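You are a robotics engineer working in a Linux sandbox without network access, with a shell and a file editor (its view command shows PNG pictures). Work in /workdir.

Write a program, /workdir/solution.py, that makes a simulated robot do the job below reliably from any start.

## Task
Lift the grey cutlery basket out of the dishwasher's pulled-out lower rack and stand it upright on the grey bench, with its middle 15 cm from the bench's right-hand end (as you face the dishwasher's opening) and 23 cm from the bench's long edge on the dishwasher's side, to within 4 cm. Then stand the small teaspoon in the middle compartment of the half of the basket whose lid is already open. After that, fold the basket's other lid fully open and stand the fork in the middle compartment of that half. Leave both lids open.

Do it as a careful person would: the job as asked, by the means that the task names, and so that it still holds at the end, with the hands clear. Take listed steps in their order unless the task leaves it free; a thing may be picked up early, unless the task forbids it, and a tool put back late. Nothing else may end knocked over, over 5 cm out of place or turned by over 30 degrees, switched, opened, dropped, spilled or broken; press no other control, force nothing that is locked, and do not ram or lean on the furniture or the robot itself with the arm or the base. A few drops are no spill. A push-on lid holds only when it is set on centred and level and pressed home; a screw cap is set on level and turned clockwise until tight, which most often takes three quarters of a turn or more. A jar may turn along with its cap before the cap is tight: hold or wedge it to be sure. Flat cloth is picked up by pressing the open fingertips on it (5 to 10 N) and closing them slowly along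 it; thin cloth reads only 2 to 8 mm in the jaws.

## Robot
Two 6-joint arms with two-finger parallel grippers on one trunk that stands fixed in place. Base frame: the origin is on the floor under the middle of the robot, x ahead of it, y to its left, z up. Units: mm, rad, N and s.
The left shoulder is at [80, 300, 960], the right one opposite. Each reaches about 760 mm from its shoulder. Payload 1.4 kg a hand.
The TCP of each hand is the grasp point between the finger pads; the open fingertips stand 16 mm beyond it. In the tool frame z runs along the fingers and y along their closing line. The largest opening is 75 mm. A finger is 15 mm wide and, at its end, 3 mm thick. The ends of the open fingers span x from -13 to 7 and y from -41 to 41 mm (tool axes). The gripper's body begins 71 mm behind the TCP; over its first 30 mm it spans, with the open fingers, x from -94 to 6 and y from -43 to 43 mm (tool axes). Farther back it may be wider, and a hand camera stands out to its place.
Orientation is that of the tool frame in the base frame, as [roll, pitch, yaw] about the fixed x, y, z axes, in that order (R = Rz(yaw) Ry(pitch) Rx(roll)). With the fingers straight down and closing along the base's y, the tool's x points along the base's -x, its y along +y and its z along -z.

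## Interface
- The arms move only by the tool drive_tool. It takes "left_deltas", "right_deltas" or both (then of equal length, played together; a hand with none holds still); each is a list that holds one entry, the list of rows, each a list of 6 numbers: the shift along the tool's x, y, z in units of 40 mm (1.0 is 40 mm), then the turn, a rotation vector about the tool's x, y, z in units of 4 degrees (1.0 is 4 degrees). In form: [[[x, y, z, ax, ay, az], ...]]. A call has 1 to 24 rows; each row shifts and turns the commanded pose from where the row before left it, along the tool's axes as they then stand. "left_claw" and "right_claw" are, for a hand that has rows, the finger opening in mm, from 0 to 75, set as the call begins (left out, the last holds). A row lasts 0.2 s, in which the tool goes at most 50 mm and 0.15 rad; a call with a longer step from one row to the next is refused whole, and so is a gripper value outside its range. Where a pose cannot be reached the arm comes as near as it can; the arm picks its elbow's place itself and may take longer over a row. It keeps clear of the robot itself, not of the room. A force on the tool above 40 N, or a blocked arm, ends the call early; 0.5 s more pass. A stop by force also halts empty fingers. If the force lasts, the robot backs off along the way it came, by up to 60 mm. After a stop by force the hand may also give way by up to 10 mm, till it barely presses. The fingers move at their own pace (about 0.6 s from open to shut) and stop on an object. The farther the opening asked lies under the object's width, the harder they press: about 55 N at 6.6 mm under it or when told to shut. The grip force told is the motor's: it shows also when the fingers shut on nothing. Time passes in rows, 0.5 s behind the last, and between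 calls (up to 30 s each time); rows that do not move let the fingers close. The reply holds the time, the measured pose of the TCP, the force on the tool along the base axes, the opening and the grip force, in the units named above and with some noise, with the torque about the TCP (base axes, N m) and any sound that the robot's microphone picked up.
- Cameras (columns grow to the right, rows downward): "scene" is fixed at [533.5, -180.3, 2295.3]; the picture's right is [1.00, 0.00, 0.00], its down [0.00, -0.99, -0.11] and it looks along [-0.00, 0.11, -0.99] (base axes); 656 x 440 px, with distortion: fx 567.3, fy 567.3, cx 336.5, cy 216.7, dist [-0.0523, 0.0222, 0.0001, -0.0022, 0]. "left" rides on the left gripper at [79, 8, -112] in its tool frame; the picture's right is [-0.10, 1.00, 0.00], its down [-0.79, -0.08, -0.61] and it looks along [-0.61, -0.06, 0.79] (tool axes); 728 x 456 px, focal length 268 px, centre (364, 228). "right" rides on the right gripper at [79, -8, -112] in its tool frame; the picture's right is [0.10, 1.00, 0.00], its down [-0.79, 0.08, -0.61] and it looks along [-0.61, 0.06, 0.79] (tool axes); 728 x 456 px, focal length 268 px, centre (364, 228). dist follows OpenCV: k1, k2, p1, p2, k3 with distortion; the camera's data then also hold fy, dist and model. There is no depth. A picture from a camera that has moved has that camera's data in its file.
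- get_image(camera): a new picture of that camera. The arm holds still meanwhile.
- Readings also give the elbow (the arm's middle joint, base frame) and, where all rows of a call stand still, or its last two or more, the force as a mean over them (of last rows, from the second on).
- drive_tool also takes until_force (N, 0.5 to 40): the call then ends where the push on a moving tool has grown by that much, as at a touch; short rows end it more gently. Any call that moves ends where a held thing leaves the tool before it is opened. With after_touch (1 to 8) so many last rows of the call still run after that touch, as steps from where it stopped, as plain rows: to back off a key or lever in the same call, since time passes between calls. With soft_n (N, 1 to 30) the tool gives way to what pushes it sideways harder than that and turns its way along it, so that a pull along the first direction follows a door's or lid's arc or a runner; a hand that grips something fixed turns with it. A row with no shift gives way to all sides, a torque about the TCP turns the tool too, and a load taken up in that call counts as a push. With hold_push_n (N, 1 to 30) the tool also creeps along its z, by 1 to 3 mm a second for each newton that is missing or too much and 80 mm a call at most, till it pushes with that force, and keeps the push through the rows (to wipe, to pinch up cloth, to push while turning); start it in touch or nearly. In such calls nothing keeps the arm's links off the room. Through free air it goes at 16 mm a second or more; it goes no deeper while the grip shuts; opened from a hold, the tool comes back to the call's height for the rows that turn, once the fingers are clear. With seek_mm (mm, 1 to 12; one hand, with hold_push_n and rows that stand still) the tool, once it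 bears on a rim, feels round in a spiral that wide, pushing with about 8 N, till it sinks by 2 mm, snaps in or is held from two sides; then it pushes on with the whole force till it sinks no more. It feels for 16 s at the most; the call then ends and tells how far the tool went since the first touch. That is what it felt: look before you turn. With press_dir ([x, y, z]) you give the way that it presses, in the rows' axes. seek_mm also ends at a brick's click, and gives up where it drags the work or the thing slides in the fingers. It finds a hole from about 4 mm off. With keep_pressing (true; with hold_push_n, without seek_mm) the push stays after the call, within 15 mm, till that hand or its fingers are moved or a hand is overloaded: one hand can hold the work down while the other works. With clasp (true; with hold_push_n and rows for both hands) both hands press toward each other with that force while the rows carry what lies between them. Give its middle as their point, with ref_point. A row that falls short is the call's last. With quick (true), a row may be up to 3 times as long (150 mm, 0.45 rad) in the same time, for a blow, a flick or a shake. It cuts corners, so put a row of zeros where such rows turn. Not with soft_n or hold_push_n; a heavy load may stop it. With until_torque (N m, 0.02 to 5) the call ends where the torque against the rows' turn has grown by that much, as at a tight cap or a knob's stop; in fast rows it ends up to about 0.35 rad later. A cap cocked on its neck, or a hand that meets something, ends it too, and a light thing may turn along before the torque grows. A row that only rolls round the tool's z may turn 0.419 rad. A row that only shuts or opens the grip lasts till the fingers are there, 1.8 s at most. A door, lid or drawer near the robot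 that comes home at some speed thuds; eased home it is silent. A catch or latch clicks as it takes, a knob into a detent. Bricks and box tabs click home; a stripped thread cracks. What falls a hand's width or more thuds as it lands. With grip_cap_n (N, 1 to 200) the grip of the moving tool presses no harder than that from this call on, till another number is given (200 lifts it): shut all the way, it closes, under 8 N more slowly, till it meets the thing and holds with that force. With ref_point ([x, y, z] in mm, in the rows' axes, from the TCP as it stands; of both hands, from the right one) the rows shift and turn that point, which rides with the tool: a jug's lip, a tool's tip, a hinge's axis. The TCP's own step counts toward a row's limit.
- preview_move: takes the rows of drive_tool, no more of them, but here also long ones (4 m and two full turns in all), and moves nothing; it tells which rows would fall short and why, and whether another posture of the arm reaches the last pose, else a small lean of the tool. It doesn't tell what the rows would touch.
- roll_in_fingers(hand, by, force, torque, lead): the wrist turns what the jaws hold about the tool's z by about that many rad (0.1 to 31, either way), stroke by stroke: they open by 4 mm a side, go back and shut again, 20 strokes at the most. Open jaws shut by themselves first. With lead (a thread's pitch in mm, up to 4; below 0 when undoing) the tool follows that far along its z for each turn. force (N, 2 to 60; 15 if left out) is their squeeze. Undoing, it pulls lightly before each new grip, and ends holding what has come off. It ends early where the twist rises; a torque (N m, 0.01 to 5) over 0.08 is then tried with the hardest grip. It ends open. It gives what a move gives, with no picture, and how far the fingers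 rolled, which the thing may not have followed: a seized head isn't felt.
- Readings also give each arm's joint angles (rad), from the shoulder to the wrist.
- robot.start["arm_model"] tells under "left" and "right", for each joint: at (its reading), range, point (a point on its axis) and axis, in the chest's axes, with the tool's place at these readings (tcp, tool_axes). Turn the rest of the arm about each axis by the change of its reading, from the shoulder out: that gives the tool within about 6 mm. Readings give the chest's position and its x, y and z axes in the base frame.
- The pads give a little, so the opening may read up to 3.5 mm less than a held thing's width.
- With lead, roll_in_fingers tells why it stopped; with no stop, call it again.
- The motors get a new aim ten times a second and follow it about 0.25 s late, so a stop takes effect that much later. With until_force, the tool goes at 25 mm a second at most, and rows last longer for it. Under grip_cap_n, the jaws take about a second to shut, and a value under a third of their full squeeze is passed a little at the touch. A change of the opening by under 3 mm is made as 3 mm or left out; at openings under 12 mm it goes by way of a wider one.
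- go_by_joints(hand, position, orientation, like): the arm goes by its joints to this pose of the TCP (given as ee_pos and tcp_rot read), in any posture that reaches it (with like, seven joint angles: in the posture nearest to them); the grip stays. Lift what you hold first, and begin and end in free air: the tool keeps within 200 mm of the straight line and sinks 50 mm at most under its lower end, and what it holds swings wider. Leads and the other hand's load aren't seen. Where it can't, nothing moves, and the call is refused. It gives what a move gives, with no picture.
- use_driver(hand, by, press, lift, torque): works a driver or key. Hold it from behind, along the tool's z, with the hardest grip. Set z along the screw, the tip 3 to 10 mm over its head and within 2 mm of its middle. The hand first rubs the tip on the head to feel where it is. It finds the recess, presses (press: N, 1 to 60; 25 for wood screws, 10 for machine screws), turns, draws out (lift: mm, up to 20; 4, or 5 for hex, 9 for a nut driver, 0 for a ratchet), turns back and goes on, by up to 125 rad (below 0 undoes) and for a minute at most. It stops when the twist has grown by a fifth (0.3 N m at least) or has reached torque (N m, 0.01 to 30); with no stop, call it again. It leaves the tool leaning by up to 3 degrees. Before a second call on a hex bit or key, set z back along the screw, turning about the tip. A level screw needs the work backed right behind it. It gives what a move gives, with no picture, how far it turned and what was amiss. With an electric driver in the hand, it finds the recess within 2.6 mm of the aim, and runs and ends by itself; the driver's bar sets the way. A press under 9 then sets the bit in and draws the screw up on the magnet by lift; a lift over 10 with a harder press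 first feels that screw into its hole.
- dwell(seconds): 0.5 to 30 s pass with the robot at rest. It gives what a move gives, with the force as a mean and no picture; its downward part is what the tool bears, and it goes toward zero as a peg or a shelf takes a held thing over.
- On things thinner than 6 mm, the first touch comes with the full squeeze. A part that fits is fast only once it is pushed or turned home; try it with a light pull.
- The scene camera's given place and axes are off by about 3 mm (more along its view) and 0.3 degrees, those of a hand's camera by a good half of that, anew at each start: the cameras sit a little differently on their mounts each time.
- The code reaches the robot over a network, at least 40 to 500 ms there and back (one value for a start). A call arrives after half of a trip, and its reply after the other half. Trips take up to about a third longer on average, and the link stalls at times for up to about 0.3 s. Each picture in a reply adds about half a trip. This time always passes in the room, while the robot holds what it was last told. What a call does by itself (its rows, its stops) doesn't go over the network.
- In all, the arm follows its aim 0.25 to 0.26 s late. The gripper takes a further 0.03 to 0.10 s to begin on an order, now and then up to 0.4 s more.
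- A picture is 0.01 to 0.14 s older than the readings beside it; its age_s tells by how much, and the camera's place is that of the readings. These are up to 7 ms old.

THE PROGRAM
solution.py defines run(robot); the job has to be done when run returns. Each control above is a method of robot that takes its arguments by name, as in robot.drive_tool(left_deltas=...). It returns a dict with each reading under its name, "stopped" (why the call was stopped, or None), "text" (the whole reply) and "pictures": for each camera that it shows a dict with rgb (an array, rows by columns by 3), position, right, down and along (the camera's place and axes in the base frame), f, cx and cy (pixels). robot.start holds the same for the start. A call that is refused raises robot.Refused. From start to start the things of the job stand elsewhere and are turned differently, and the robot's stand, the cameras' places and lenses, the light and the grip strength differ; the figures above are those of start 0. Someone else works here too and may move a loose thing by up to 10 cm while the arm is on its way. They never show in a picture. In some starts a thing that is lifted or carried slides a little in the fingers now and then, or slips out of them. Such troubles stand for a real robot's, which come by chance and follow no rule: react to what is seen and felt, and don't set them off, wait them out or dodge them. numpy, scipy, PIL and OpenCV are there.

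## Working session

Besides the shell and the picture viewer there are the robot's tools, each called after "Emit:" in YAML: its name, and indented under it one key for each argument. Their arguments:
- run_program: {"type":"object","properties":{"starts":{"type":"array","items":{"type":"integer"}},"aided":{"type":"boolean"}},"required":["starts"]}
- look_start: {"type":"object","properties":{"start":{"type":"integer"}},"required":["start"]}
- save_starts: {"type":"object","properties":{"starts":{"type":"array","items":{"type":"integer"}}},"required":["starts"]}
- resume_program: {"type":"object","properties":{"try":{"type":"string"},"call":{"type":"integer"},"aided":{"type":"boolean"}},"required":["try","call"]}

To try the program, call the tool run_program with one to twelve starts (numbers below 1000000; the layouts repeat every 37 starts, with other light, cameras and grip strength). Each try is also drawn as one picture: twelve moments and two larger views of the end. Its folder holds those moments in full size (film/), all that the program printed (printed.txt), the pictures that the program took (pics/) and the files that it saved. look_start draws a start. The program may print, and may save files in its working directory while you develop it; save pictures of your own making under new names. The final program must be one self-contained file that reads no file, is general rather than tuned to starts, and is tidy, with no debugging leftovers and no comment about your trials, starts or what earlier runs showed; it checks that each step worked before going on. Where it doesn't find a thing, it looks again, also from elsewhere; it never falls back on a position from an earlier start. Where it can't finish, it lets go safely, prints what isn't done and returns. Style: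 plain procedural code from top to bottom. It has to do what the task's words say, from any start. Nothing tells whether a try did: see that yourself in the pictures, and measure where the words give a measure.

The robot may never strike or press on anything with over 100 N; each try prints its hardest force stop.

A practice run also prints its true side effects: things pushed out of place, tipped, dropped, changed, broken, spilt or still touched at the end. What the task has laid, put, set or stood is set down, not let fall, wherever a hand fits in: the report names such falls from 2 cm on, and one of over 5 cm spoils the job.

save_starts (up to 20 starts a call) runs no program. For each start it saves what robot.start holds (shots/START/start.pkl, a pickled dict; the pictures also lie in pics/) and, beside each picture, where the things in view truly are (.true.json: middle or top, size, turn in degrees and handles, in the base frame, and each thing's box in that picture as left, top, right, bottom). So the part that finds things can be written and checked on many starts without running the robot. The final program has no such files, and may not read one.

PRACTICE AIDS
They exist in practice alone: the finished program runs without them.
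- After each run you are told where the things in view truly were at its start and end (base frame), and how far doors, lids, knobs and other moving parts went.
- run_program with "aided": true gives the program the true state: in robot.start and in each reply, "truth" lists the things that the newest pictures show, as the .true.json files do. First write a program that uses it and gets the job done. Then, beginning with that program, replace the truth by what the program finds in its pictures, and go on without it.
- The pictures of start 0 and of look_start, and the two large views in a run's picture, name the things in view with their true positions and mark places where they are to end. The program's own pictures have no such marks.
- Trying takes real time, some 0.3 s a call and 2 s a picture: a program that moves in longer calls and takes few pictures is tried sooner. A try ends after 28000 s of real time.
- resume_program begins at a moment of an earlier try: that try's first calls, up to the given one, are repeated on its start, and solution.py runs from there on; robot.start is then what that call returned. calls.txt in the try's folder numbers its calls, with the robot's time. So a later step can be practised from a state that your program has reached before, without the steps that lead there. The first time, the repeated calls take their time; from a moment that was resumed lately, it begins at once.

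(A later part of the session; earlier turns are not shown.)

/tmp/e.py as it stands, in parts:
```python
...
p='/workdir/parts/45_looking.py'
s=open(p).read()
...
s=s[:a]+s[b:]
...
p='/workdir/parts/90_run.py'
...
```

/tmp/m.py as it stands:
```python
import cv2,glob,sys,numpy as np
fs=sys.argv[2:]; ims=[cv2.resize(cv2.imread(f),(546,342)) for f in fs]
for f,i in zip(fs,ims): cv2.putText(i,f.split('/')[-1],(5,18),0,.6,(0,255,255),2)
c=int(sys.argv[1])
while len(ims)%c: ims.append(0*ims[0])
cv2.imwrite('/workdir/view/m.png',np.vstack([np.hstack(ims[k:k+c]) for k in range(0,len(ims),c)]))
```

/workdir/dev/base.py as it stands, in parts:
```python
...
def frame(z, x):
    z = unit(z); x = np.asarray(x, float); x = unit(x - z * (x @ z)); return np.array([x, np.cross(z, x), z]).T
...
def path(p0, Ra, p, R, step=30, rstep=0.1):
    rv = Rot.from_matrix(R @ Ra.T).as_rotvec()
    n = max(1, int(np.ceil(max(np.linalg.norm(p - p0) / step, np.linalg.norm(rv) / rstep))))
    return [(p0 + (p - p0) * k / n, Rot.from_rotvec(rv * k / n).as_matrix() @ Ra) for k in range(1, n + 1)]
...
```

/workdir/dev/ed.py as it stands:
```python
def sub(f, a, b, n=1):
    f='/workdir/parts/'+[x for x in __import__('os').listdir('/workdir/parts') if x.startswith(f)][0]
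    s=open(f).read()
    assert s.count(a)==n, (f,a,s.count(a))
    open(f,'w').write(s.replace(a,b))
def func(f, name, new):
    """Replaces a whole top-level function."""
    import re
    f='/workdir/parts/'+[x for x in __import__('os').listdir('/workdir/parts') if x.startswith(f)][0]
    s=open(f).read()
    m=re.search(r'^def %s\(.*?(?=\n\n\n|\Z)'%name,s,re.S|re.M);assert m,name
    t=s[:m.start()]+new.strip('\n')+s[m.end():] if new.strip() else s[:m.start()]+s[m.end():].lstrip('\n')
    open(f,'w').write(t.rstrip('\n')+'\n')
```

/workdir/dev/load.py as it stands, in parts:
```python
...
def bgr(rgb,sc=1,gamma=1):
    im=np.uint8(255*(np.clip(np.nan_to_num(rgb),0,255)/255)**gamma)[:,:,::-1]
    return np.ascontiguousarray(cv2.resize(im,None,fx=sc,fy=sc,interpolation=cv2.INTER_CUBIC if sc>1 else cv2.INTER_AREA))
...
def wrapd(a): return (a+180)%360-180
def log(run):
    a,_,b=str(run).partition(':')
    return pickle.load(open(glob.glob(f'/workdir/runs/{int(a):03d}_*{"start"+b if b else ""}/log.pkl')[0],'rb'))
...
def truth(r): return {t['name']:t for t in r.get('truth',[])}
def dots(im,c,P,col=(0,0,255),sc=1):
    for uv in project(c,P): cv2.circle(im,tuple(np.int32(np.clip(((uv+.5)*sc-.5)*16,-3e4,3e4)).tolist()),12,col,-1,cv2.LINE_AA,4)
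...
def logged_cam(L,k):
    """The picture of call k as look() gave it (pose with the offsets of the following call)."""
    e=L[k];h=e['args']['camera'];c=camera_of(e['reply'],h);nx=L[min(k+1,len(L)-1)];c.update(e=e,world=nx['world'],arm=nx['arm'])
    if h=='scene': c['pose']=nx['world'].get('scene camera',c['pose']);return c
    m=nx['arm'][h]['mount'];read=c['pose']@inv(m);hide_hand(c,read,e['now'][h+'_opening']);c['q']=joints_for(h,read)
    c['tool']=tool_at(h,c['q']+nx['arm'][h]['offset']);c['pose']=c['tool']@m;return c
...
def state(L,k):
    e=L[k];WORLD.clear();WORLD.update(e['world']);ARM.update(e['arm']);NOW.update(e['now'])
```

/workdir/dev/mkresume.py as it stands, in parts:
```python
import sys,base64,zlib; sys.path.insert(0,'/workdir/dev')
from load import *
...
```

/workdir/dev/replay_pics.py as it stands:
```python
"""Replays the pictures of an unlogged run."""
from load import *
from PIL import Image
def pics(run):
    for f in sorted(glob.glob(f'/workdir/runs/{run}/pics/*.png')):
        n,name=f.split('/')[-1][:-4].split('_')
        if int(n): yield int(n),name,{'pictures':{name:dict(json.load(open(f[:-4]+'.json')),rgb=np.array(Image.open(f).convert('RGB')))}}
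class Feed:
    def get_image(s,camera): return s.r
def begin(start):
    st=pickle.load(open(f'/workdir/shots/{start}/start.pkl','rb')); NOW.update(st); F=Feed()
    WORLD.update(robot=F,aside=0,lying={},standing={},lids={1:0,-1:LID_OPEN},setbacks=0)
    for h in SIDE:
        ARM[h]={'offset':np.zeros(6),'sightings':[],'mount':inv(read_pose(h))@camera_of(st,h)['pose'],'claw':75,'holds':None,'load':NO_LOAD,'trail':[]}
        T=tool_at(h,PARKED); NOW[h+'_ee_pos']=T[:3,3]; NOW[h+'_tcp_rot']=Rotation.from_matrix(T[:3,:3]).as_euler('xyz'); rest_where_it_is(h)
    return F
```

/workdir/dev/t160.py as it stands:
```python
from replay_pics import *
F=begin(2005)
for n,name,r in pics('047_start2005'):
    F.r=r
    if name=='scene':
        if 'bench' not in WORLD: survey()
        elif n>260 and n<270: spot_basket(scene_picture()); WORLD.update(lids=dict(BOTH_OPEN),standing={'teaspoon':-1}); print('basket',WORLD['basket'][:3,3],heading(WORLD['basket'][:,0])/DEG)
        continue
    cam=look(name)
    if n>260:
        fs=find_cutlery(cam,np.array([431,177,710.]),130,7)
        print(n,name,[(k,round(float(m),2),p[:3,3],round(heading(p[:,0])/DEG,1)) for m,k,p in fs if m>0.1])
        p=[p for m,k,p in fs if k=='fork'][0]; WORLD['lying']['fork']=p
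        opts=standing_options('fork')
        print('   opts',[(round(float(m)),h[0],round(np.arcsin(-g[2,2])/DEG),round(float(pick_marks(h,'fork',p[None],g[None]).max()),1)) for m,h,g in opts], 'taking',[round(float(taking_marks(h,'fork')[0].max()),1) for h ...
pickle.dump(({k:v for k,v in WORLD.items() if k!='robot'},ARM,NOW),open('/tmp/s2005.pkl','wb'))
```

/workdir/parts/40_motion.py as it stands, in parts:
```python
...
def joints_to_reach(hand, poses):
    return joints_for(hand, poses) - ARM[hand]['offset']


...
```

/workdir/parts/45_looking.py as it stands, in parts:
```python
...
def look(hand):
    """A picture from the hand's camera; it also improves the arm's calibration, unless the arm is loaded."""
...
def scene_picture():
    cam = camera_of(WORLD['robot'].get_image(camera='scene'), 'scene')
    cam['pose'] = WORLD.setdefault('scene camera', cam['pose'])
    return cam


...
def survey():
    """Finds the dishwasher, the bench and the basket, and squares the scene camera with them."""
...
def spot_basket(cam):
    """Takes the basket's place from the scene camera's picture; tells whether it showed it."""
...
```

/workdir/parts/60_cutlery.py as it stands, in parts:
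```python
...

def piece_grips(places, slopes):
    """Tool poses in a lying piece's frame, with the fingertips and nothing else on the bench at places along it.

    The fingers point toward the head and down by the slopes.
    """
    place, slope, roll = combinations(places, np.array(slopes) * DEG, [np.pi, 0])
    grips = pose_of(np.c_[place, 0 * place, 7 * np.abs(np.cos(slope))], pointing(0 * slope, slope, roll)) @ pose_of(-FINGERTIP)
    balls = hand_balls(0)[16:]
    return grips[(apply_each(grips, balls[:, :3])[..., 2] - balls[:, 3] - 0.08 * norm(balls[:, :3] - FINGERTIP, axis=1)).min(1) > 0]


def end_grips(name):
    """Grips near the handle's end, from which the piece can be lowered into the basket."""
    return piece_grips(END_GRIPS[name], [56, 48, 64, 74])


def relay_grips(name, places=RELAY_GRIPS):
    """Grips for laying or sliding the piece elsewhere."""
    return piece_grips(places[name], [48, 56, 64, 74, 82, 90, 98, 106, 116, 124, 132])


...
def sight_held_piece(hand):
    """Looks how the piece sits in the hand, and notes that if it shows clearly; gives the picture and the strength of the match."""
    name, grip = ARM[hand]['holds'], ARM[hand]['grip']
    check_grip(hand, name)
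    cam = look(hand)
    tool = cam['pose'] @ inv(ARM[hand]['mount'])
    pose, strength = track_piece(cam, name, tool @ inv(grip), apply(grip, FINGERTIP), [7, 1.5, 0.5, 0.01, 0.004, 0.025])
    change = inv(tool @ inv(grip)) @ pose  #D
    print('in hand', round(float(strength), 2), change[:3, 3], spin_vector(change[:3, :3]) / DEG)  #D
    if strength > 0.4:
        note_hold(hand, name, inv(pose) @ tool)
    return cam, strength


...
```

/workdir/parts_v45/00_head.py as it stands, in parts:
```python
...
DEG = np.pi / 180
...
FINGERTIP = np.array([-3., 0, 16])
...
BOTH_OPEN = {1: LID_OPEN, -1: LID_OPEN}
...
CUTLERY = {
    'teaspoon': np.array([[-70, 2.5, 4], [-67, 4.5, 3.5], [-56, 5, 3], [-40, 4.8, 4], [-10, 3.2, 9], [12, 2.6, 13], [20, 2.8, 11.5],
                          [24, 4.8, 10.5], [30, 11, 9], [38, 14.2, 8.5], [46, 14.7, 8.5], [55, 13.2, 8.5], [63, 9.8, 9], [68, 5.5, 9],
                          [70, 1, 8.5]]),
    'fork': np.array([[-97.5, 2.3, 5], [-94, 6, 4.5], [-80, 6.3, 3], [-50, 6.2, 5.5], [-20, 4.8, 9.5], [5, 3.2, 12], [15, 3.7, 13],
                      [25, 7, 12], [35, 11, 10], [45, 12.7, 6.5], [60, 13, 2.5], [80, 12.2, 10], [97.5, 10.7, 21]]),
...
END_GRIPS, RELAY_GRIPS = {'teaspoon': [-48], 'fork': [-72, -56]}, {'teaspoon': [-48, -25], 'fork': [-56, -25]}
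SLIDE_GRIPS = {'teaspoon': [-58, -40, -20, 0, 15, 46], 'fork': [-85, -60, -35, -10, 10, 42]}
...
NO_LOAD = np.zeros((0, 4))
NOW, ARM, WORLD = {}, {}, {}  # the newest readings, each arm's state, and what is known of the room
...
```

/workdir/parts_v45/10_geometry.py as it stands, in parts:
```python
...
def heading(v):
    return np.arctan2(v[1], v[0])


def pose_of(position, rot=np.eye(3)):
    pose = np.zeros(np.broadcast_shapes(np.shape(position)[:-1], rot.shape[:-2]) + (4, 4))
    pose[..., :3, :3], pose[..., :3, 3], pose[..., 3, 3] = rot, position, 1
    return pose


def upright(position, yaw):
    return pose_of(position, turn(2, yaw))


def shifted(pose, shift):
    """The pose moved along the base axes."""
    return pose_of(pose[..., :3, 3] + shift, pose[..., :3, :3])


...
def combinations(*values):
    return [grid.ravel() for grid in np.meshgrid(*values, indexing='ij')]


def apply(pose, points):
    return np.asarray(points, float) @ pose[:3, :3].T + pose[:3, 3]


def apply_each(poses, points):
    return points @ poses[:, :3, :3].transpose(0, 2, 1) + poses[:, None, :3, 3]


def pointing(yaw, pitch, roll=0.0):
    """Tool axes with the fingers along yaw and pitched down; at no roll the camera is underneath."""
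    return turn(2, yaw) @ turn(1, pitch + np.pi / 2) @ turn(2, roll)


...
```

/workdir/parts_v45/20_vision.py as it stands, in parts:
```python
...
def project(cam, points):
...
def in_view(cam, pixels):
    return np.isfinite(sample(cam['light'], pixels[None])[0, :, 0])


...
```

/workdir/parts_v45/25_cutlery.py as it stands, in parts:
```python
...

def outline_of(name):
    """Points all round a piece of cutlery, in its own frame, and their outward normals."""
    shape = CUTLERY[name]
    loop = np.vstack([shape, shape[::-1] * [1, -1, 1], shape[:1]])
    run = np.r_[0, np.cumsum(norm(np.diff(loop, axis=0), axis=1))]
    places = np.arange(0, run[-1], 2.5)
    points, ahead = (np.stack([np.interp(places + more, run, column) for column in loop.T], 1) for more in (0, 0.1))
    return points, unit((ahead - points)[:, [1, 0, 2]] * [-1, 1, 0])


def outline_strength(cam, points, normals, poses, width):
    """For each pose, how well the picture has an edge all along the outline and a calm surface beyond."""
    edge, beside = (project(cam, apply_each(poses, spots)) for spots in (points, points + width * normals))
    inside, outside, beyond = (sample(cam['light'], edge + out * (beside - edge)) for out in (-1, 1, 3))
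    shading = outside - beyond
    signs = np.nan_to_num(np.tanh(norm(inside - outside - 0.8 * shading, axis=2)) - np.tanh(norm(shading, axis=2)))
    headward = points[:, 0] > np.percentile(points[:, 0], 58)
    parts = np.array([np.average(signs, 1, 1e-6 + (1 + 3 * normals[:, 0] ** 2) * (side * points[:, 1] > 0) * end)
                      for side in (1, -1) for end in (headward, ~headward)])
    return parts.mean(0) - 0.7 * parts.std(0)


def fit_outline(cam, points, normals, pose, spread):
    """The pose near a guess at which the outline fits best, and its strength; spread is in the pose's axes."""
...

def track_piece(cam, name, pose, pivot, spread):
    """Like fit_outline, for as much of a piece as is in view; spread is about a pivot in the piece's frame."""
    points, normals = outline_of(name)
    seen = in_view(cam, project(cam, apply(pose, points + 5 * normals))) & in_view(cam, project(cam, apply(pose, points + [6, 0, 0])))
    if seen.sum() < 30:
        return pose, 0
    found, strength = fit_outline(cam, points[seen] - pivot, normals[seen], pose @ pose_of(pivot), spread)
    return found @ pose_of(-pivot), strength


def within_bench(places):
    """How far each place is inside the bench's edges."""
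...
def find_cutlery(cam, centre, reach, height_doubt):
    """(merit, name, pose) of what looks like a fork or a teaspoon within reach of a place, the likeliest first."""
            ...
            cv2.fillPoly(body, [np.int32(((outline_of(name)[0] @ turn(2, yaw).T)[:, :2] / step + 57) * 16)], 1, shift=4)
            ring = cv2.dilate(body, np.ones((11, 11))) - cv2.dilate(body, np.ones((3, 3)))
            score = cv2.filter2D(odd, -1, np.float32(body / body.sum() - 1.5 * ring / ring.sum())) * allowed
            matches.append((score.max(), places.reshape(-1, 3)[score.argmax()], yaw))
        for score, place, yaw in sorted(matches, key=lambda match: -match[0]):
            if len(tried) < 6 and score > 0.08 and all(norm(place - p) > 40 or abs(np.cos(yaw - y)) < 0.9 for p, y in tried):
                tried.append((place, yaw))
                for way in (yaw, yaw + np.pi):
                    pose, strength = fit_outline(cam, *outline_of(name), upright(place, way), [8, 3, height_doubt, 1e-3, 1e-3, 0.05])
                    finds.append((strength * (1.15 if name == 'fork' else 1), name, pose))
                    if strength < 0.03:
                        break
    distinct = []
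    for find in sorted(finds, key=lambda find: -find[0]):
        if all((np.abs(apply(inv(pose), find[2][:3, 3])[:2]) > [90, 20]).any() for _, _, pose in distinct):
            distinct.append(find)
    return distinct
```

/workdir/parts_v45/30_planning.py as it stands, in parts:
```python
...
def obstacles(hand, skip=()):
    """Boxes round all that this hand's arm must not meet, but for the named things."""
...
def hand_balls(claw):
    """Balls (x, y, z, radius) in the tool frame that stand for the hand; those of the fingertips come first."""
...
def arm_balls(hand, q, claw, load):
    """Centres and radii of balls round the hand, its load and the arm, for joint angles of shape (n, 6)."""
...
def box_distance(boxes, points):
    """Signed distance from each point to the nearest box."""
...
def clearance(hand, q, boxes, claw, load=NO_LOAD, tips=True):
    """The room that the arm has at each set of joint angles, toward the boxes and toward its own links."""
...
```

```bash
cd /workdir; cat > dev/t161.py <<'E'
from replay_pics import *
UP={k:v.copy() for k,v in CUTLERY.items()}
def overturned(s,name):
    x,w,z=s.T
    rest={'fork':np.interp(x,[-97.5,97.5],[5,21]),'teaspoon':None}[name]
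    if rest is None: rest=np.interp(x,[-70,12,70],[4,13,19.4])*0+13+(x-12)*(9-13)/(66-12) 
    return np.c_[x,w,rest-z+1.5]
OV={k:overturned(v,k) for k,v in UP.items()}
print(OV['fork'][:,2],OV['teaspoon'][:,2])
F=begin(2005)
for n,name,r in pics('047_start2005'):
    F.r=r
    if name=='scene':
        if 'bench' not in WORLD: survey()
        elif n>130: spot_basket(scene_picture()); WORLD.update(lids=dict(BOTH_OPEN),standing={'teaspoon':-1})
        continue
    cam=look(name)
    if n in (145,153,160,184,189,197,229,234) or n>260:
        for tag,S in (('up',UP),('ov',OV)):
            CUTLERY.update(S)
            fs=find_cutlery(cam,np.array([431,177,710.]) if n>260 else np.array([280,200,710.]),130 if n>260 else 200,7)
            print(n,name,tag,[(k,round(float(m),2),p[:3,3],round(float(heading(p[:,0])/DEG),1)) for m,k,p in fs if m>0.2],flush=True)
E
export OMP_NUM_THREADS=1 OPENBLAS_NUM_THREADS=1; time python3 dev/t161.py; ls runs/047_start2004/pics | grep png | tr '\n' ' '; grep -v "drive_tool$\|get_image$" runs/047_start2004/calls.txt | head
```

```text
[ 1.5  2.3  4.9  4.9  3.4  2.9  2.7  4.6  7.4 11.7 16.9 11.1  1.5] [16.6 16.9 16.5 14.4  7.1  1.5  2.4  3.1  4.2  4.1  3.5  2.8  1.7  1.4  1.7]
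145 left up [('fork', 0.52, array([248.1, 180.1, 709.4]), -131.6)]
145 left ov [('fork', 0.44, array([250.3, 182. , 722.5]), -131.4)]
153 left up [('teaspoon', 0.23, array([450.8, 218.8, 702.3]), -131.5)]
153 left ov [('teaspoon', 0.26, array([452.5, 218.9, 700.6]), -128.7)]
160 left up [('fork', 0.36, array([278.4, 144.4, 713. ]), -123.3)]
160 left ov [('teaspoon', 0.31, array([269.6, 129. , 705.3]), -123.4)]
184 left up [('fork', 0.38, array([226.2, 173.2, 702. ]), -84.7), ('teaspoon', 0.21, array([356.5,  73.1, 709.6]), 165.1)]
184 left ov [('fork', 0.43, array([225.1, 170.9, 713.3]), -85.4), ('teaspoon', 0.22, array([359.1,  74.2, 709.8]), 169.5)]
189 left up [('fork', 0.33, array([221.2, 175. , 708.5]), -85.6)]
189 left ov [('fork', 0.45, array([221.5, 174.3, 711.2]), -85.4)]
197 left up [('fork', 0.39, array([223.2, 173.3, 705.1]), -85.1)]
197 left ov [('fork', 0.46, array([222.5, 170.6, 712.1]), -85.2)]
229 left up [('fork', 0.36, array([259.3, 244.8, 700.4]), -101.3), ('fork', 0.2, array([375.8,  63.5, 712.8]), -38.8)]
229 left ov [('fork', 0.44, array([259.7, 242.5, 713.6]), -101.3), ('teaspoon', 0.22, array([354.9,  77.3, 707.3]), 142.0)]
234 left up [('fork', 0.31, array([257.8, 248.3, 711.2]), -100.4)]
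234 left ov [('fork', 0.36, array([257. , 245.5, 709.8]), -100.5)]
272 right up [('fork', 0.32, array([433.7, 182.6, 712.2]), 176.5)]
272 right ov [('fork', 0.35, array([430.4, 181.8, 721.1]), -4.2)]
279 left up [('fork', 0.32, array([426.4, 178.1, 709.1]), -4.7)]
279 left ov [('fork', 0.43, array([423.2, 178.4, 716.5]), -4.4)]
285 right up [('fork', 0.31, array([435. , 182.5, 712.2]), 179.5), ('fork', 0.2, array([303.4, 169.3, 722.6]), -170.4)]
285 right ov [('fork', 0.36, array([432.4, 182.4, 717.4]), -2.5)]
291 left up [('fork', 0.35, array([427. , 178.1, 709.2]), -4.5)]
291 left ov [('fork', 0.47, array([426.2, 178.1, 715.3]), -4.3)]
297 right up [('fork', 0.29, array([432.9, 188. , 704.6]), 177.7), ('fork', 0.21, array([301.1, 171. , 722.1]), -170.1)]
297 right ov [('fork', 0.36, array([433. , 182.8, 718.7]), -2.6)]
303 left up [('fork', 0.36, array([427.2, 176.3, 695.4]), -5.5)]
303 left ov [('fork', 0.5, array([429.4, 178.7, 712.5]), -4.7)]
309 right up [('fork', 0.28, array([434.2, 179.3, 715. ]), 177.8)]
309 right ov [('fork', 0.37, array([430.3, 178.6, 721.8]), -2.6)]
000_left.png 000_right.png 000_scene.png 004_scene.png 005_left.png 006_right.png 007_scene.png 011_left.png 015_scene.png 018_right.png 021_right.png 035_scene.png 038_scene.png 059_scene.png 060_scene.png 062_left.png 065_scene.png 069_left.png 074_left.png 084_left.png 101_scene.png 104_left.png 111_left.png 114_scene.png 117_left.png 119_scene.png 122_left.png 128_left.png 139_left.png 141_left.png 144_left.png 149_left.png 170_scene.png 172_right.png 177_right.png 184_scene.png 186_right.png 188_scene.png 191_left.png 195_left.png 205_scene.png 207_left.png 209_scene.png 212_left.png 217_left.png 225_left.png 240_scene.png 244_right.png 253_right.png 273_right.png 277_right.png 280_right.png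 283_right.png 301_scene.png 303_right.png 305_scene.png 307_left.png 309_scene.png 
real	1m51.350s
user	1m47.769s
sys	0m3.136s
```

View /workdir/runs/047_start2004/film.png

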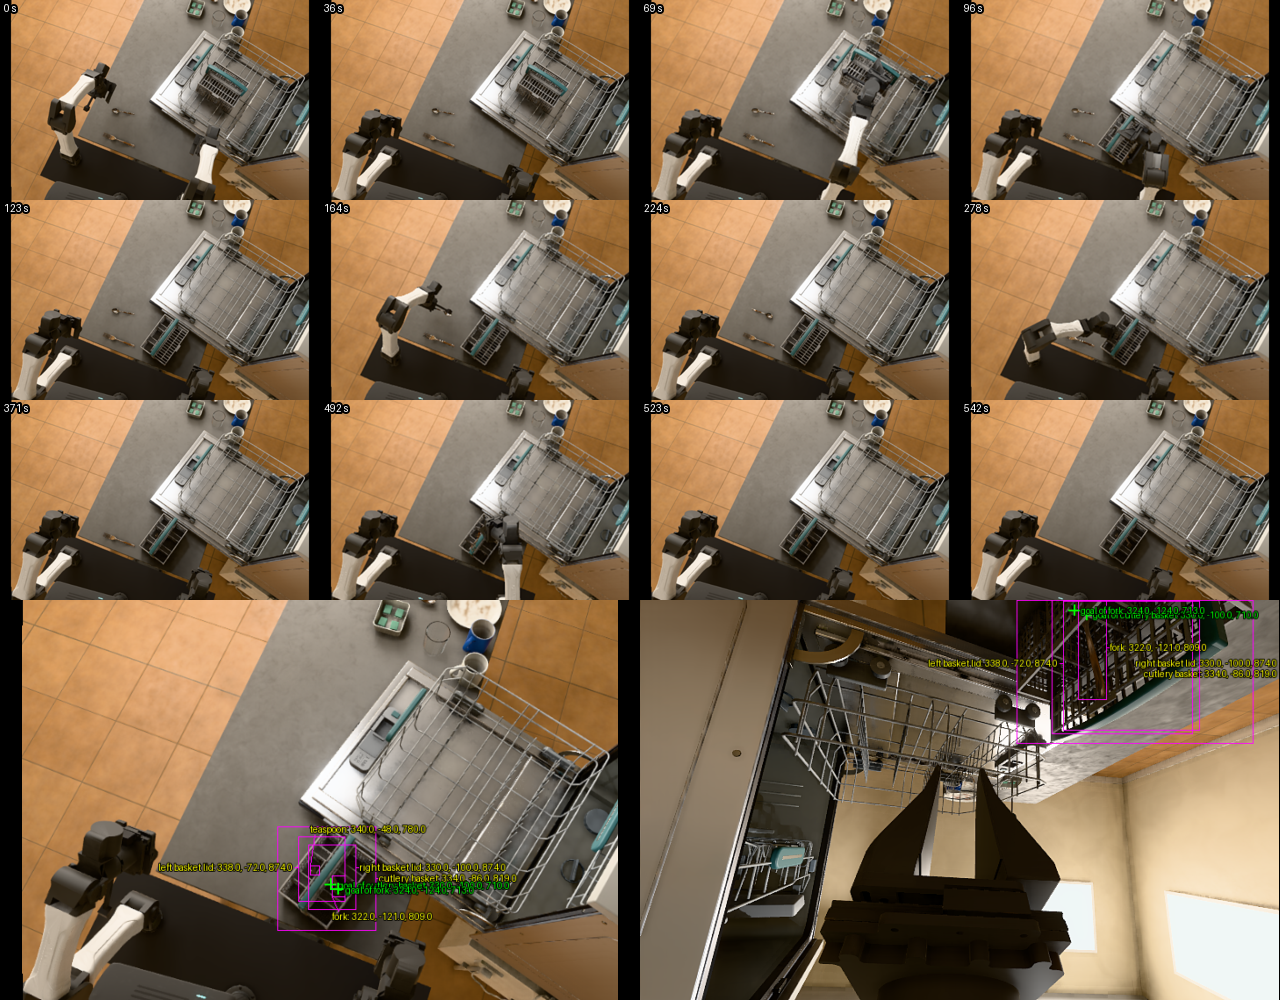

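```bash
cd /workdir; cp -r parts parts_v47; cat > /tmp/e.py <<'E'
import sys; sys.path.insert(0,'/workdir/dev')
from ed import *
sub('25','''def outline_of(name):
    """Points all round a piece of cutlery, in its own frame, and their outward normals."""
    shape = CUTLERY[name]
''','''def outline_of(name, overturned=False):
    """Points all round a piece of cutlery, in its own frame, and their outward normals."""
    shape = CUTLERY[name].copy()
    if overturned:
        bow = shape[:, 2] - np.interp(shape[:, 0], shape[[0, -1], 0], shape[[0, -1], 2])
        shape[:, 2] = bow.max() - bow + 1.5
''')
sub('25','''def outline_strength(''','''def likely_outlines(name):
    """The piece's outline as it lies face up, and after a setback, which may have turned it over, also face down."""
    return [outline_of(name)] + ([outline_of(name, overturned=True)] if WORLD['setbacks'] else [])


def outline_strength(''')
func('25','track_piece','''def track_piece(cam, name, pose, pivot, spread):
    """Like fit_outline, for as much of a piece as is in view; spread is about a pivot in the piece's frame."""
    fits = []
    for points, normals in likely_outlines(name):
        seen = in_view(cam, project(cam, apply(pose, points + 5 * normals))) & in_view(cam, project(cam, apply(pose, points + [6, 0, 0])))
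        if seen.sum() < 30:
            return pose, 0
        fits.append(fit_outline(cam, points[seen] - pivot, normals[seen], pose @ pose_of(pivot), spread))
    found, strength = max(fits, key=lambda fit: fit[1])
    return found @ pose_of(-pivot), strength
''')
sub('25','''                    pose, strength = fit_outline(cam, *outline_of(name), upright(place, way), [8, 3, height_doubt, 1e-3, 1e-3, 0.05])
''','''                    pose, strength = max((fit_outline(cam, *outline, upright(place, way), [8, 3, height_doubt, 1e-3, 1e-3, 0.05])
                                          for outline in likely_outlines(name)), key=lambda fit: fit[1])
''')
E
python3 /tmp/e.py; cd runs/047_start2004/pics; python3 /tmp/m.py 3 065_scene.png 069_left.png 074_left.png 084_left.png 101_scene.png 104_left.png 111_left.png 114_scene.png 117_left.png; cd ..; sed -n 58,112p calls.txt | tr '\n' ';'
```

```text
58 148.0 s get_image;59 149.2 s drive_tool;60 150.2 s drive_tool;61 151.2 s drive_tool;62 152.1 s drive_tool;63 153.0 s drive_tool;64 154.7 s drive_tool;65 156.8 s drive_tool;66 157.7 s drive_tool;67 157.9 s get_image;68 163.6 s drive_tool;69 165.1 s drive_tool;70 166.0 s drive_tool;71 166.9 s drive_tool;72 167.8 s drive_tool;73 168.8 s drive_tool;74 169.7 s drive_tool;75 170.6 s drive_tool;76 171.5 s drive_tool;77 172.4 s drive_tool;78 173.5 s drive_tool;79 175.1 s drive_tool;80 176.8 s drive_tool;81 180.6 s drive_tool;82 180.8 s get_image;83 184.5 s drive_tool;84 188.6 s drive_tool;85 188.8 s get_image;86 194.8 s drive_tool;87 195.8 s drive_tool;88 196.8 s drive_tool;89 197.8 s drive_tool;90 198.7 s drive_tool;91 198.9 s get_image;92 200.1 s drive_tool;93 204.2 s drive_tool;94 204.4 s get_image;95 215.6 s drive_tool;96 215.8 s get_image;97 223.5 s drive_tool;98 223.7 s get_image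;99 227.3 s drive_tool;100 231.7 s drive_tool;101 231.9 s get_image;102 237.9 s drive_tool;103 238.8 s drive_tool;104 239.9 s drive_tool;105 240.8 s drive_tool;106 241.1 s get_image;107 242.4 s drive_tool;108 243.3 s drive_tool;109 244.2 s drive_tool;110 245.2 s drive_tool;111 246.1 s drive_tool;112 247.0 s drive_tool;
```

View /workdir/view/m.png

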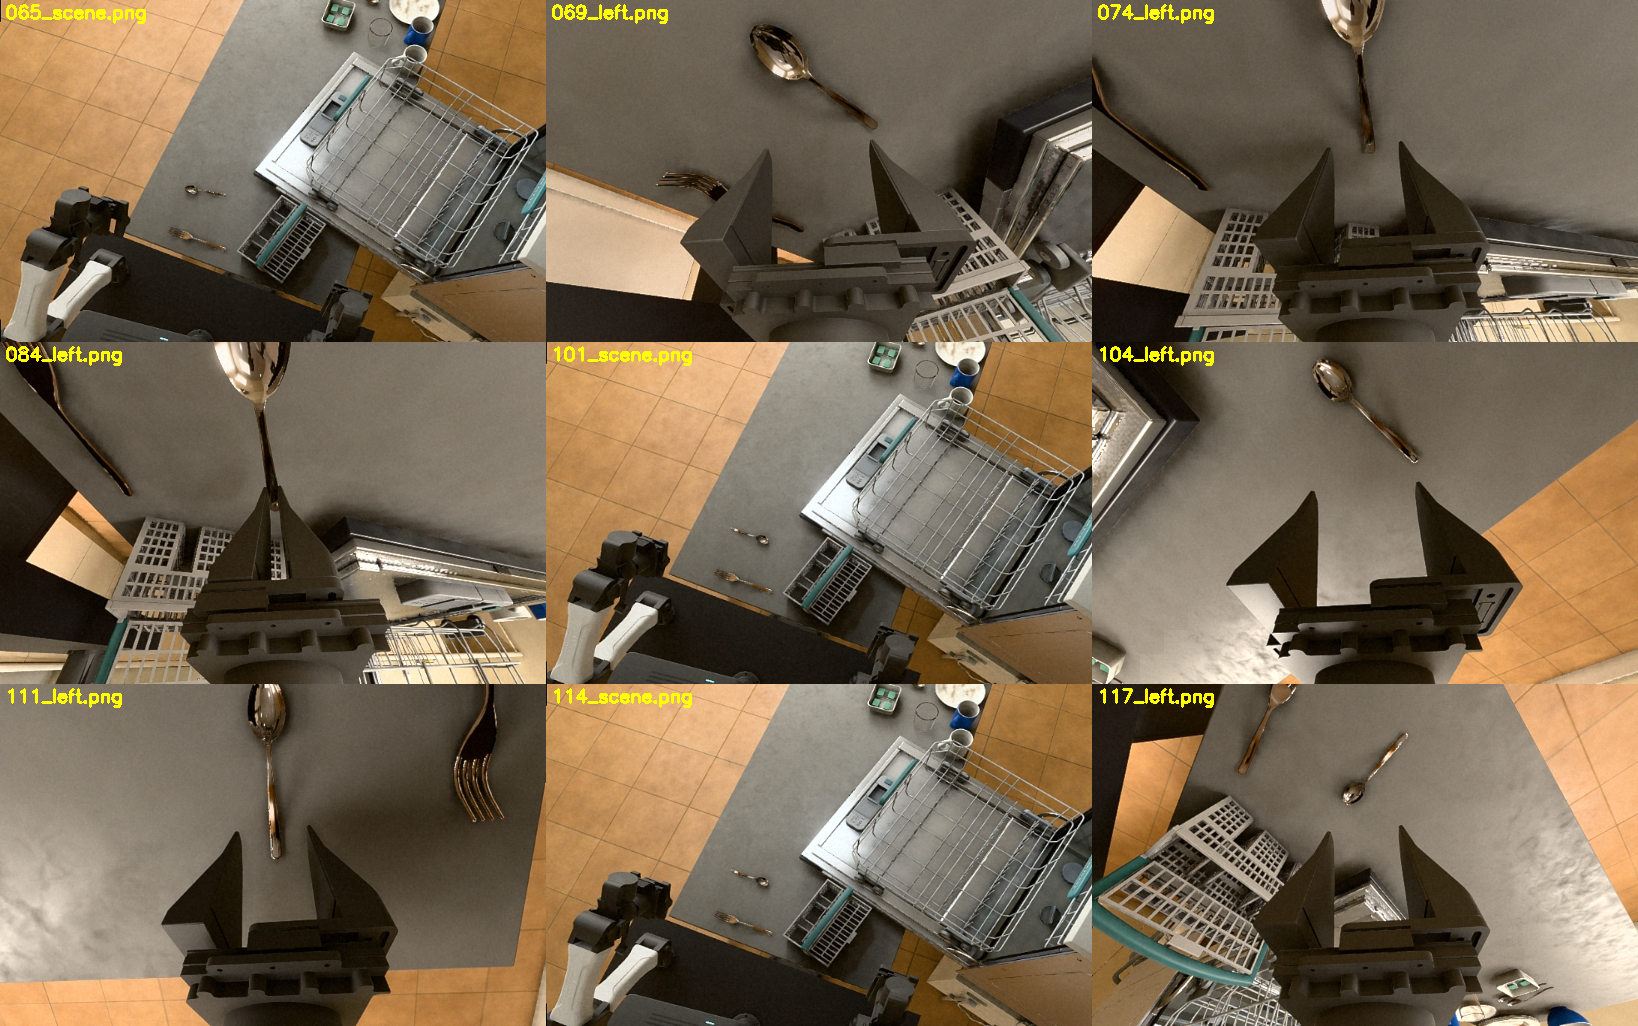

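```bash
cd /workdir/runs/047_start2004/pics; python3 /tmp/m.py 3 188_scene.png 191_left.png 195_left.png 205_scene.png 212_left.png 217_left.png; cat 195_left.json; echo; cat 217_left.json; echo; cd ..; sed -n 160,185p calls.txt | tr '\n' ';'; cd /workdir; cat > dev/t162.py <<'E'
from replay_pics import *
F=begin(2004)
for n,name,r in pics('047_start2004'):
    if n>220: break
    F.r=r
    if name=='scene':
        if 'bench' not in WORLD: survey()
        elif n in(101,188): spot_basket(scene_picture()); WORLD.update(lids=dict(BOTH_OPEN))
        continue
    NOW[name+'_opening']=50 if n in (111,195,217) else 75
    cam=look(name)
    if n in (104,191,212):
        k='teaspoon' if n==104 else 'fork'
        fs=find_cutlery(cam,np.array([407,204,710.]) if n==104 else np.array([243,157,710.]),130,7); p=[p for m,kk,p in fs if kk==k][0]; print(n,k,[round(float(m),2) for m,kk,p in fs if kk==k][0],p[:3,3],heading(p[:,0])/DEG)
    if n in (111,195,217):
        q,s=track_piece(cam,k,p,np.zeros(3),[4,3,1.5,1e-3,1e-3,0.03]); T=cam['pose']@inv(ARM[name]['mount'])
        print(n,'tracked',q[:3,3],s,'tool',T[:3,3],T[:3,2],'tip',apply(T,FINGERTIP),'joints',joints_to_reach(name,T)/DEG)
        jq=joints_to_reach(name,shifted(T,[0,0,-24]))[None]
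        B=obstacles(name,skip=('bench',k)); print('   clearance at touch',clearance(name,jq,B,50))
        c,rad=arm_balls(name,jq+ARM[name]['offset'],50,NO_LOAD); g=box_distance(B,c)[0]-rad; print('   nearest ball',g.argmin(),len(g),c[0,g.argmin()],g.min())
        im=bgr(cam['rgb'],1.5); dots(im,cam,apply(p,outline_of(k)[0]),(0,0,255),1.5); dots(im,cam,apply(q,outline_of(k)[0]),(0,255,0),1.5); cv2.imwrite(f'/workdir/view/k{n}.png',im)
E
export OMP_NUM_THREADS=1 OPENBLAS_NUM_THREADS=1; python3 dev/t162.py
```

```text
{"position": [252.1, 244.2, 771.9], "right": [0.9946, -0.0799, 0.0651], "down": [-0.0793, -0.1903, 0.9785], "along": [-0.0657, -0.9785, -0.1956], "f": 268.4, "cx": 364.0, "cy": 228.0, "age_s": 0.038}
{"position": [250.8, 237.0, 793.2], "right": [0.9956, -0.0844, 0.0395], "down": [-0.0652, -0.3287, 0.9421], "along": [-0.0665, -0.9406, -0.3327], "f": 268.4, "cx": 364.0, "cy": 228.0, "age_s": 0.032}
160 327.4 s get_image;161 332.7 s drive_tool;162 332.9 s get_image;163 344.0 s drive_tool;164 348.0 s drive_tool;165 348.2 s get_image;166 354.7 s drive_tool;167 355.8 s drive_tool;168 356.0 s get_image;169 357.4 s drive_tool;170 358.3 s drive_tool;171 359.2 s drive_tool;172 360.2 s drive_tool;173 361.1 s drive_tool;174 362.1 s drive_tool;175 363.6 s drive_tool;176 364.9 s drive_tool;177 370.5 s drive_tool;178 370.7 s get_image;179 380.9 s drive_tool;180 381.1 s get_image;181 387.7 s drive_tool;182 387.9 s get_image;183 398.1 s drive_tool;184 401.9 s drive_tool;185 402.1 s get_image;104 teaspoon 0.36 [402.2 205.8 708.1] -89.54523250174664
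111 tracked [398.8 209.9 711.9] 0.05256053876725203 tool [401.9 260.1 750.4] [ 0.  -0.4 -0.9] tip [401.9 255.7 734.7] joints [-12.1  44.3 111.2  31.9  64.3  75.8]
   clearance at touch [98.4]
   nearest ball 112 117 [ 174.6  324.6 1049.2] 100.9903564453125
191 fork 0.56 [242.3 154.2 706.7] 91.16378587408262
195 tracked [243.8 157.1 708.7] 0.3365931798338889 tool [243.5 111.5 744.6] [ 0.  -0.7 -0.7] tip [243.8  98.6 734.7] joints [ 31.5  21.6 156.6 -22.6  55.8 -51.4]
   clearance at touch [31.2]
   nearest ball 75 117 [195.1 114.1 791.1] 31.15625
212 fork 0.64 [243.3 153.9 707.5] 91.34888547747087
217 tracked [245.  156.5 708.5] 0.39174800633295476 tool [242.4 110.  746.6] [ 0.  -0.6 -0.8] tip [242.7  98.5 735. ] joints [ 36.6  19.2 152.  -11.7  63.7 -48.5]
   clearance at touch [31.1]
   nearest ball 75 117 [195.1 102.3 793.6] 31.12567138671875
```

View /workdir/view/m.png

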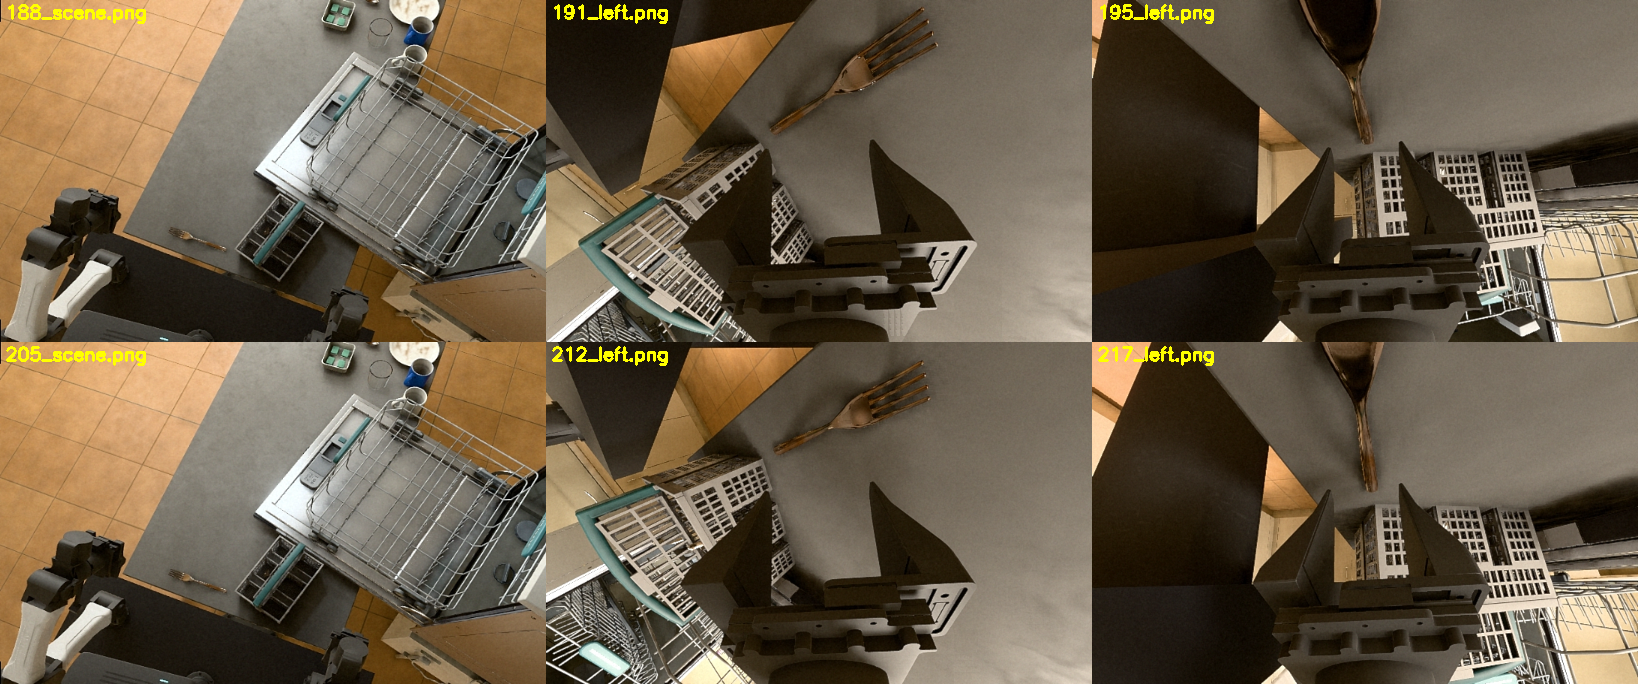

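```bash
cd /workdir; cat > dev/t163.py <<'E'
from load import *
for name in CUTLERY:
    for tag,G in (('end',end_grips(name)),('relay',relay_grips(name)),('slide',relay_grips(name,SLIDE_GRIPS))):
        b=hand_balls(0)[84:]; P=apply_each(G,b[:,:3]); O=outline_of(name)[0]*[1,0,1]
        gap=(norm(P[:,:,None]-O,axis=3).min(2)-b[:,3]).min(1)
        print(name,tag,len(G),[(round(apply(g,FINGERTIP)[0]),round(np.arctan2(-g[2,2],g[0,2])/DEG),'under' if g[2,0]<0 else 'over',round(float(x),1)) for g,x in zip(G,gap) if x<14])
E
export OMP_NUM_THREADS=1 OPENBLAS_NUM_THREADS=1; python3 dev/t163.py; sed -i 's/^F=begin(2005)/F=begin(2005); WORLD["setbacks"]=1/' dev/t160.py; python3 dev/t160.py | grep -v opts; grep -h "^relay\|^early relay" runs/04[2345]_*/printed.txt | grep fork | grep -o "\[[^]]*\] [-0-9.e]*$" | sort | uniq -c | sort -rn | head; grep -h " tracked " runs/04[2345]_*/printed.txt | awk '{print $NF}' | sort -g | head -12 | tr '\n' ' '
```

```text
teaspoon end 7 []
teaspoon relay 40 [(-48, 124, 'over', 13.9)]
teaspoon slide 120 []
fork end 14 []
fork relay 40 [(-56, 132, 'under', -1.9), (-25, 124, 'over', 4.8)]
fork slide 120 [(-85, 124, 'over', 12.0), (-85, 132, 'under', 10.2), (-60, 132, 'under', -1.6), (-35, 124, 'over', 9.0), (-35, 132, 'under', 7.3), (-10, 124, 'over', 6.4)]
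basket [344.2 -39.3 710.1] -115.26996036291663
272 right [('fork', 0.35, array([430.4, 181.8, 721.1]), np.float64(-4.2)), ('fork', 0.14, array([294.1, 169.9, 721.8]), np.float64(-168.7))]
279 left [('fork', 0.43, array([423.2, 178.4, 716.5]), np.float64(-4.4)), ('fork', 0.13, array([530.4, 141.2, 711. ]), np.float64(151.6))]
285 right [('fork', 0.36, array([432.4, 182.4, 717.4]), np.float64(-2.5)), ('fork', 0.2, array([303.4, 169.3, 722.6]), np.float64(-170.4))]
291 left [('fork', 0.47, array([426.3, 178.1, 715.2]), np.float64(-4.4)), ('fork', 0.15, array([416.7, 145. , 723.8]), np.float64(-26.9)), ('teaspoon', 0.12, array([508.1, 150.1, 718. ]), np.float64(146.0)), ('teaspoon', 0.1, array([518.4, 180. , 699.3]), np.float64(-173.9))]
297 right [('fork', 0.36, array([433. , 182.8, 718.7]), np.float64(-2.6)), ('fork', 0.21, array([301.1, 171. , 722.1]), np.float64(-170.1))]
303 left [('fork', 0.5, array([429.4, 178.7, 712.5]), np.float64(-4.7)), ('teaspoon', 0.11, array([522. , 179.5, 698.7]), np.float64(-172.2))]
309 right [('fork', 0.37, array([430.3, 178.6, 721.8]), np.float64(-2.6)), ('fork', 0.14, array([292.3, 165.1, 718.6]), np.float64(-165.3)), ('fork', 0.13, array([547.5, 161.4, 720.1]), np.float64(167.4))]
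     15 [-0.1  0.  -1. ] 0.0
     12 [ 0.  0. -1.] 0.0
      7 [-0.6  0.  -0.8] 0.0
      6 [-0.4  0.  -0.9] 0.0
      4 [-0.3  0.  -1. ] 0.0
      1 [-0.6  0.  -0.8] -14.999999999999998
      1 [ 0.7  0.  -0.7] 0.0
0.008839714304892159 0.018764984626895582 0.021024018694717383 0.023676829556595568 0.03328256319157928 0.04885992048333772 0.056361971479717964 0.07970016747737929 0.1120450349084551 0.1198603648839198 0.13421132694189253 0.1358835802302904 
```

```bash
cd /workdir; cat > /tmp/e.py <<'E'
import sys; sys.path.insert(0,'/workdir/dev')
from ed import *
func('60','piece_grips','''def piece_grips(name, places, slopes):
    """Tool poses in a lying piece's frame, with the fingertips and nothing else on the bench at places along it.

    The fingers point toward the head and down by the slopes. The hand's camera stays clear of the piece.
    """
    place, slope, roll = combinations(places[name], np.array(slopes) * DEG, [np.pi, 0])
    grips = pose_of(np.c_[place, 0 * place, 7 * np.abs(np.cos(slope))], pointing(0 * slope, slope, roll)) @ pose_of(-FINGERTIP)
    balls = hand_balls(0)[16:]
    centres = apply_each(grips, balls[:, :3])
    over_bench = (centres[..., 2] - balls[:, 3] - 0.08 * norm(balls[:, :3] - FINGERTIP, axis=1)).min(1)
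    over_piece = norm(centres[:, -1:] - CUTLERY[name] * [1, 0, 1], axis=2).min(1) - balls[-1, 3]
    return grips[(over_bench > 0) & (over_piece > 6)]
''')
sub('60',"piece_grips(END_GRIPS[name], [56","piece_grips(name, END_GRIPS, [56")
sub('60',"piece_grips(places[name], [48","piece_grips(name, places, [48")
E
python3 /tmp/e.py; export OMP_NUM_THREADS=1 OPENBLAS_NUM_THREADS=1; python3 dev/t163.py; sed -n '/def logged_cam/,$p' dev/load.py | head -30; python3 - <<'E'
import sys; sys.path.insert(0,'/workdir/dev')
from load import *
st,L=log('45:3013')
for e in L:
    if e['call']=='get_image' and 'reach_for' in e['where']: print(e['where'][-3:],truth(e['reply']).get('fork')); break
E
```

```text
teaspoon end 7 []
teaspoon relay 40 [(-48, 124, 'over', 13.9)]
teaspoon slide 120 []
fork end 14 []
fork relay 39 [(-25, 124, 'over', 4.8)]
fork slide 119 [(-85, 124, 'over', 12.0), (-85, 132, 'under', 10.2), (-35, 124, 'over', 9.0), (-35, 132, 'under', 7.3), (-10, 124, 'over', 6.4)]
def logged_cam(L,k):
    """The picture of call k as look() gave it (pose with the offsets of the following call)."""
    e=L[k];h=e['args']['camera'];c=camera_of(e['reply'],h);nx=L[min(k+1,len(L)-1)];c.update(e=e,world=nx['world'],arm=nx['arm'])
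    if h=='scene': c['pose']=nx['world'].get('scene camera',c['pose']);return c
    m=nx['arm'][h]['mount'];read=c['pose']@inv(m);hide_hand(c,read,e['now'][h+'_opening']);c['q']=joints_for(h,read)
    c['tool']=tool_at(h,c['q']+nx['arm'][h]['offset']);c['pose']=c['tool']@m;return c
def all_cams(run):
    st,L=log(run);return [logged_cam(L,k) for k,e in enumerate(L) if e['call']=='get_image']
def limits(hand,P,boxes,claw,load=NO_LOAD,n=4):
    q=joints_to_reach(hand,P)[None];c,r=arm_balls(hand,q+ARM[hand]['offset'],claw,load);nh=len(hand_balls(claw));out=[]
    G=np.array([box_distance((boxes[0][k:k+1],boxes[1][k:k+1]),c)[0]-r for k in range(len(boxes[0]))])
    for k in np.argsort(G.min(1))[:n]:
        b=G[k].argmin();nm='hand%s'%hand_balls(claw)[b].round() if b<nh else 'load' if b<nh+len(load) else 'limb%d'%(b-nh-len(load))
        out.append('%.0f %s~box%s'%(G[k,b],nm,(2*boxes[1][k]).round()))
    return ' | '.join(out)+' joints %.0f'%(joint_room(q)[0]/DEG)
def state(L,k):
    e=L[k];WORLD.clear();WORLD.update(e['world']);ARM.update(e['arm']);NOW.update(e['now'])
['reach_for', 'look_from', 'look'] {'name': 'fork', 'centre': [405.0, 75.0, 721.0], 'size': [195.0, 25.0, 22.0], 'yaw': -169.0, 'tilt': 0, 'foot_top_z': [710.0, 732.0], 'handles': [[432.0, 80.0, 717.0]]}
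```

```bash
cd /workdir; cat > dev/t164.py <<'E'
from load import *
import collections
C=collections.Counter()
for run in sys.argv[1:]:
    st,L=log(run)
    for k,e in enumerate(L):
        w=e['where']
        if e['call']!='get_image' or e['args']['camera']=='scene': continue
        kind='reach' if w[-3:]==['reach_for','look_from','look'] else 'find' if w[-3:]==['find_piece','look_from','look'] else None
        if not kind: continue
        cam=logged_cam(L,k); state(L,k); T=truth(e['reply'])
        for name in CUTLERY:
            if name not in T or T[name]['centre'][2]>730: continue
            c=np.array(T[name]['centre'])
            if not in_view(cam,project(cam,c+np.array([[-40,0,0],[40,0,0],[0,40,0],[0,-40,0.]]))).all() or norm(c-cam['pose'][:3,3])>380: continue
            res=[]
            for sb in (0,1):
                WORLD['setbacks']=sb
                fs=[(m,kk,p) for m,kk,p in find_cutlery(cam,c*[1,1,0]+[0,0,710],130,7) if norm((p[:3,3]-c)[:2])<50]
                m,kk,p=fs[0] if fs else (0,'none',np.eye(4))
                d=wrapd(heading(p[:,0])/DEG-T[name]['yaw'])
                v='weak' if m<0.22 else 'kind' if kk!=name else 'flip' if abs(d)>30 else 'ok'
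                res.append((v,round(float(m),2),round(float(norm((p[:3,3]-c)[:2]))),round(float(p[2,3])))); C[sb,v]+=1
            if res[0]!=res[1] or res[0][0]!='ok': print(run,k,kind,name,T[name]['tilt'],c[2],res,flush=True)
print(sorted(C.items()))
E
export OMP_NUM_THREADS=1 OPENBLAS_NUM_THREADS=1; (timeout 280 python3 dev/t164.py 45:3002 45:3007 45:3010 45:3011 45:3012 > /tmp/a.txt 2>&1 &  timeout 280 python3 dev/t164.py 45:3013 45:3014 45:3015 45:3017 45:3018 > /tmp/b.txt 2>&1; wait); cat /tmp/a.txt /tmp/b.txt
```

```text
45:3007 68 find teaspoon 18 717.0 [('ok', 0.49, 9, 708), ('ok', 0.51, 9, 705)]
45:3007 112 reach teaspoon 18 717.0 [('ok', 0.48, 9, 707), ('ok', 0.48, 9, 708)]
45:3007 180 reach teaspoon 5 717.0 [('ok', 0.5, 14, 706), ('ok', 0.51, 14, 704)]
45:3010 80 find teaspoon 13 717.0 [('ok', 0.58, 3, 703), ('ok', 0.6, 3, 702)]
45:3010 154 reach fork 0 721.0 [('weak', 0.17, 5, 706), ('weak', 0.17, 5, 706)]
45:3013 8 find teaspoon 0 717.0 [('ok', 0.64, 12, 709), ('ok', 0.64, 11, 708)]
45:3013 97 reach fork 0 721.0 [('weak', 0.18, 12, 711), ('weak', 0.18, 12, 711)]
45:3015 53 reach teaspoon 0 717.0 [('ok', 0.41, 2, 706), ('ok', 0.43, 9, 701)]
45:3015 90 reach teaspoon 5 717.0 [('ok', 0.38, 4, 703), ('ok', 0.39, 4, 703)]
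45:3017 210 find teaspoon 18 717.0 [('ok', 0.48, 6, 702), ('ok', 0.5, 5, 700)]
```

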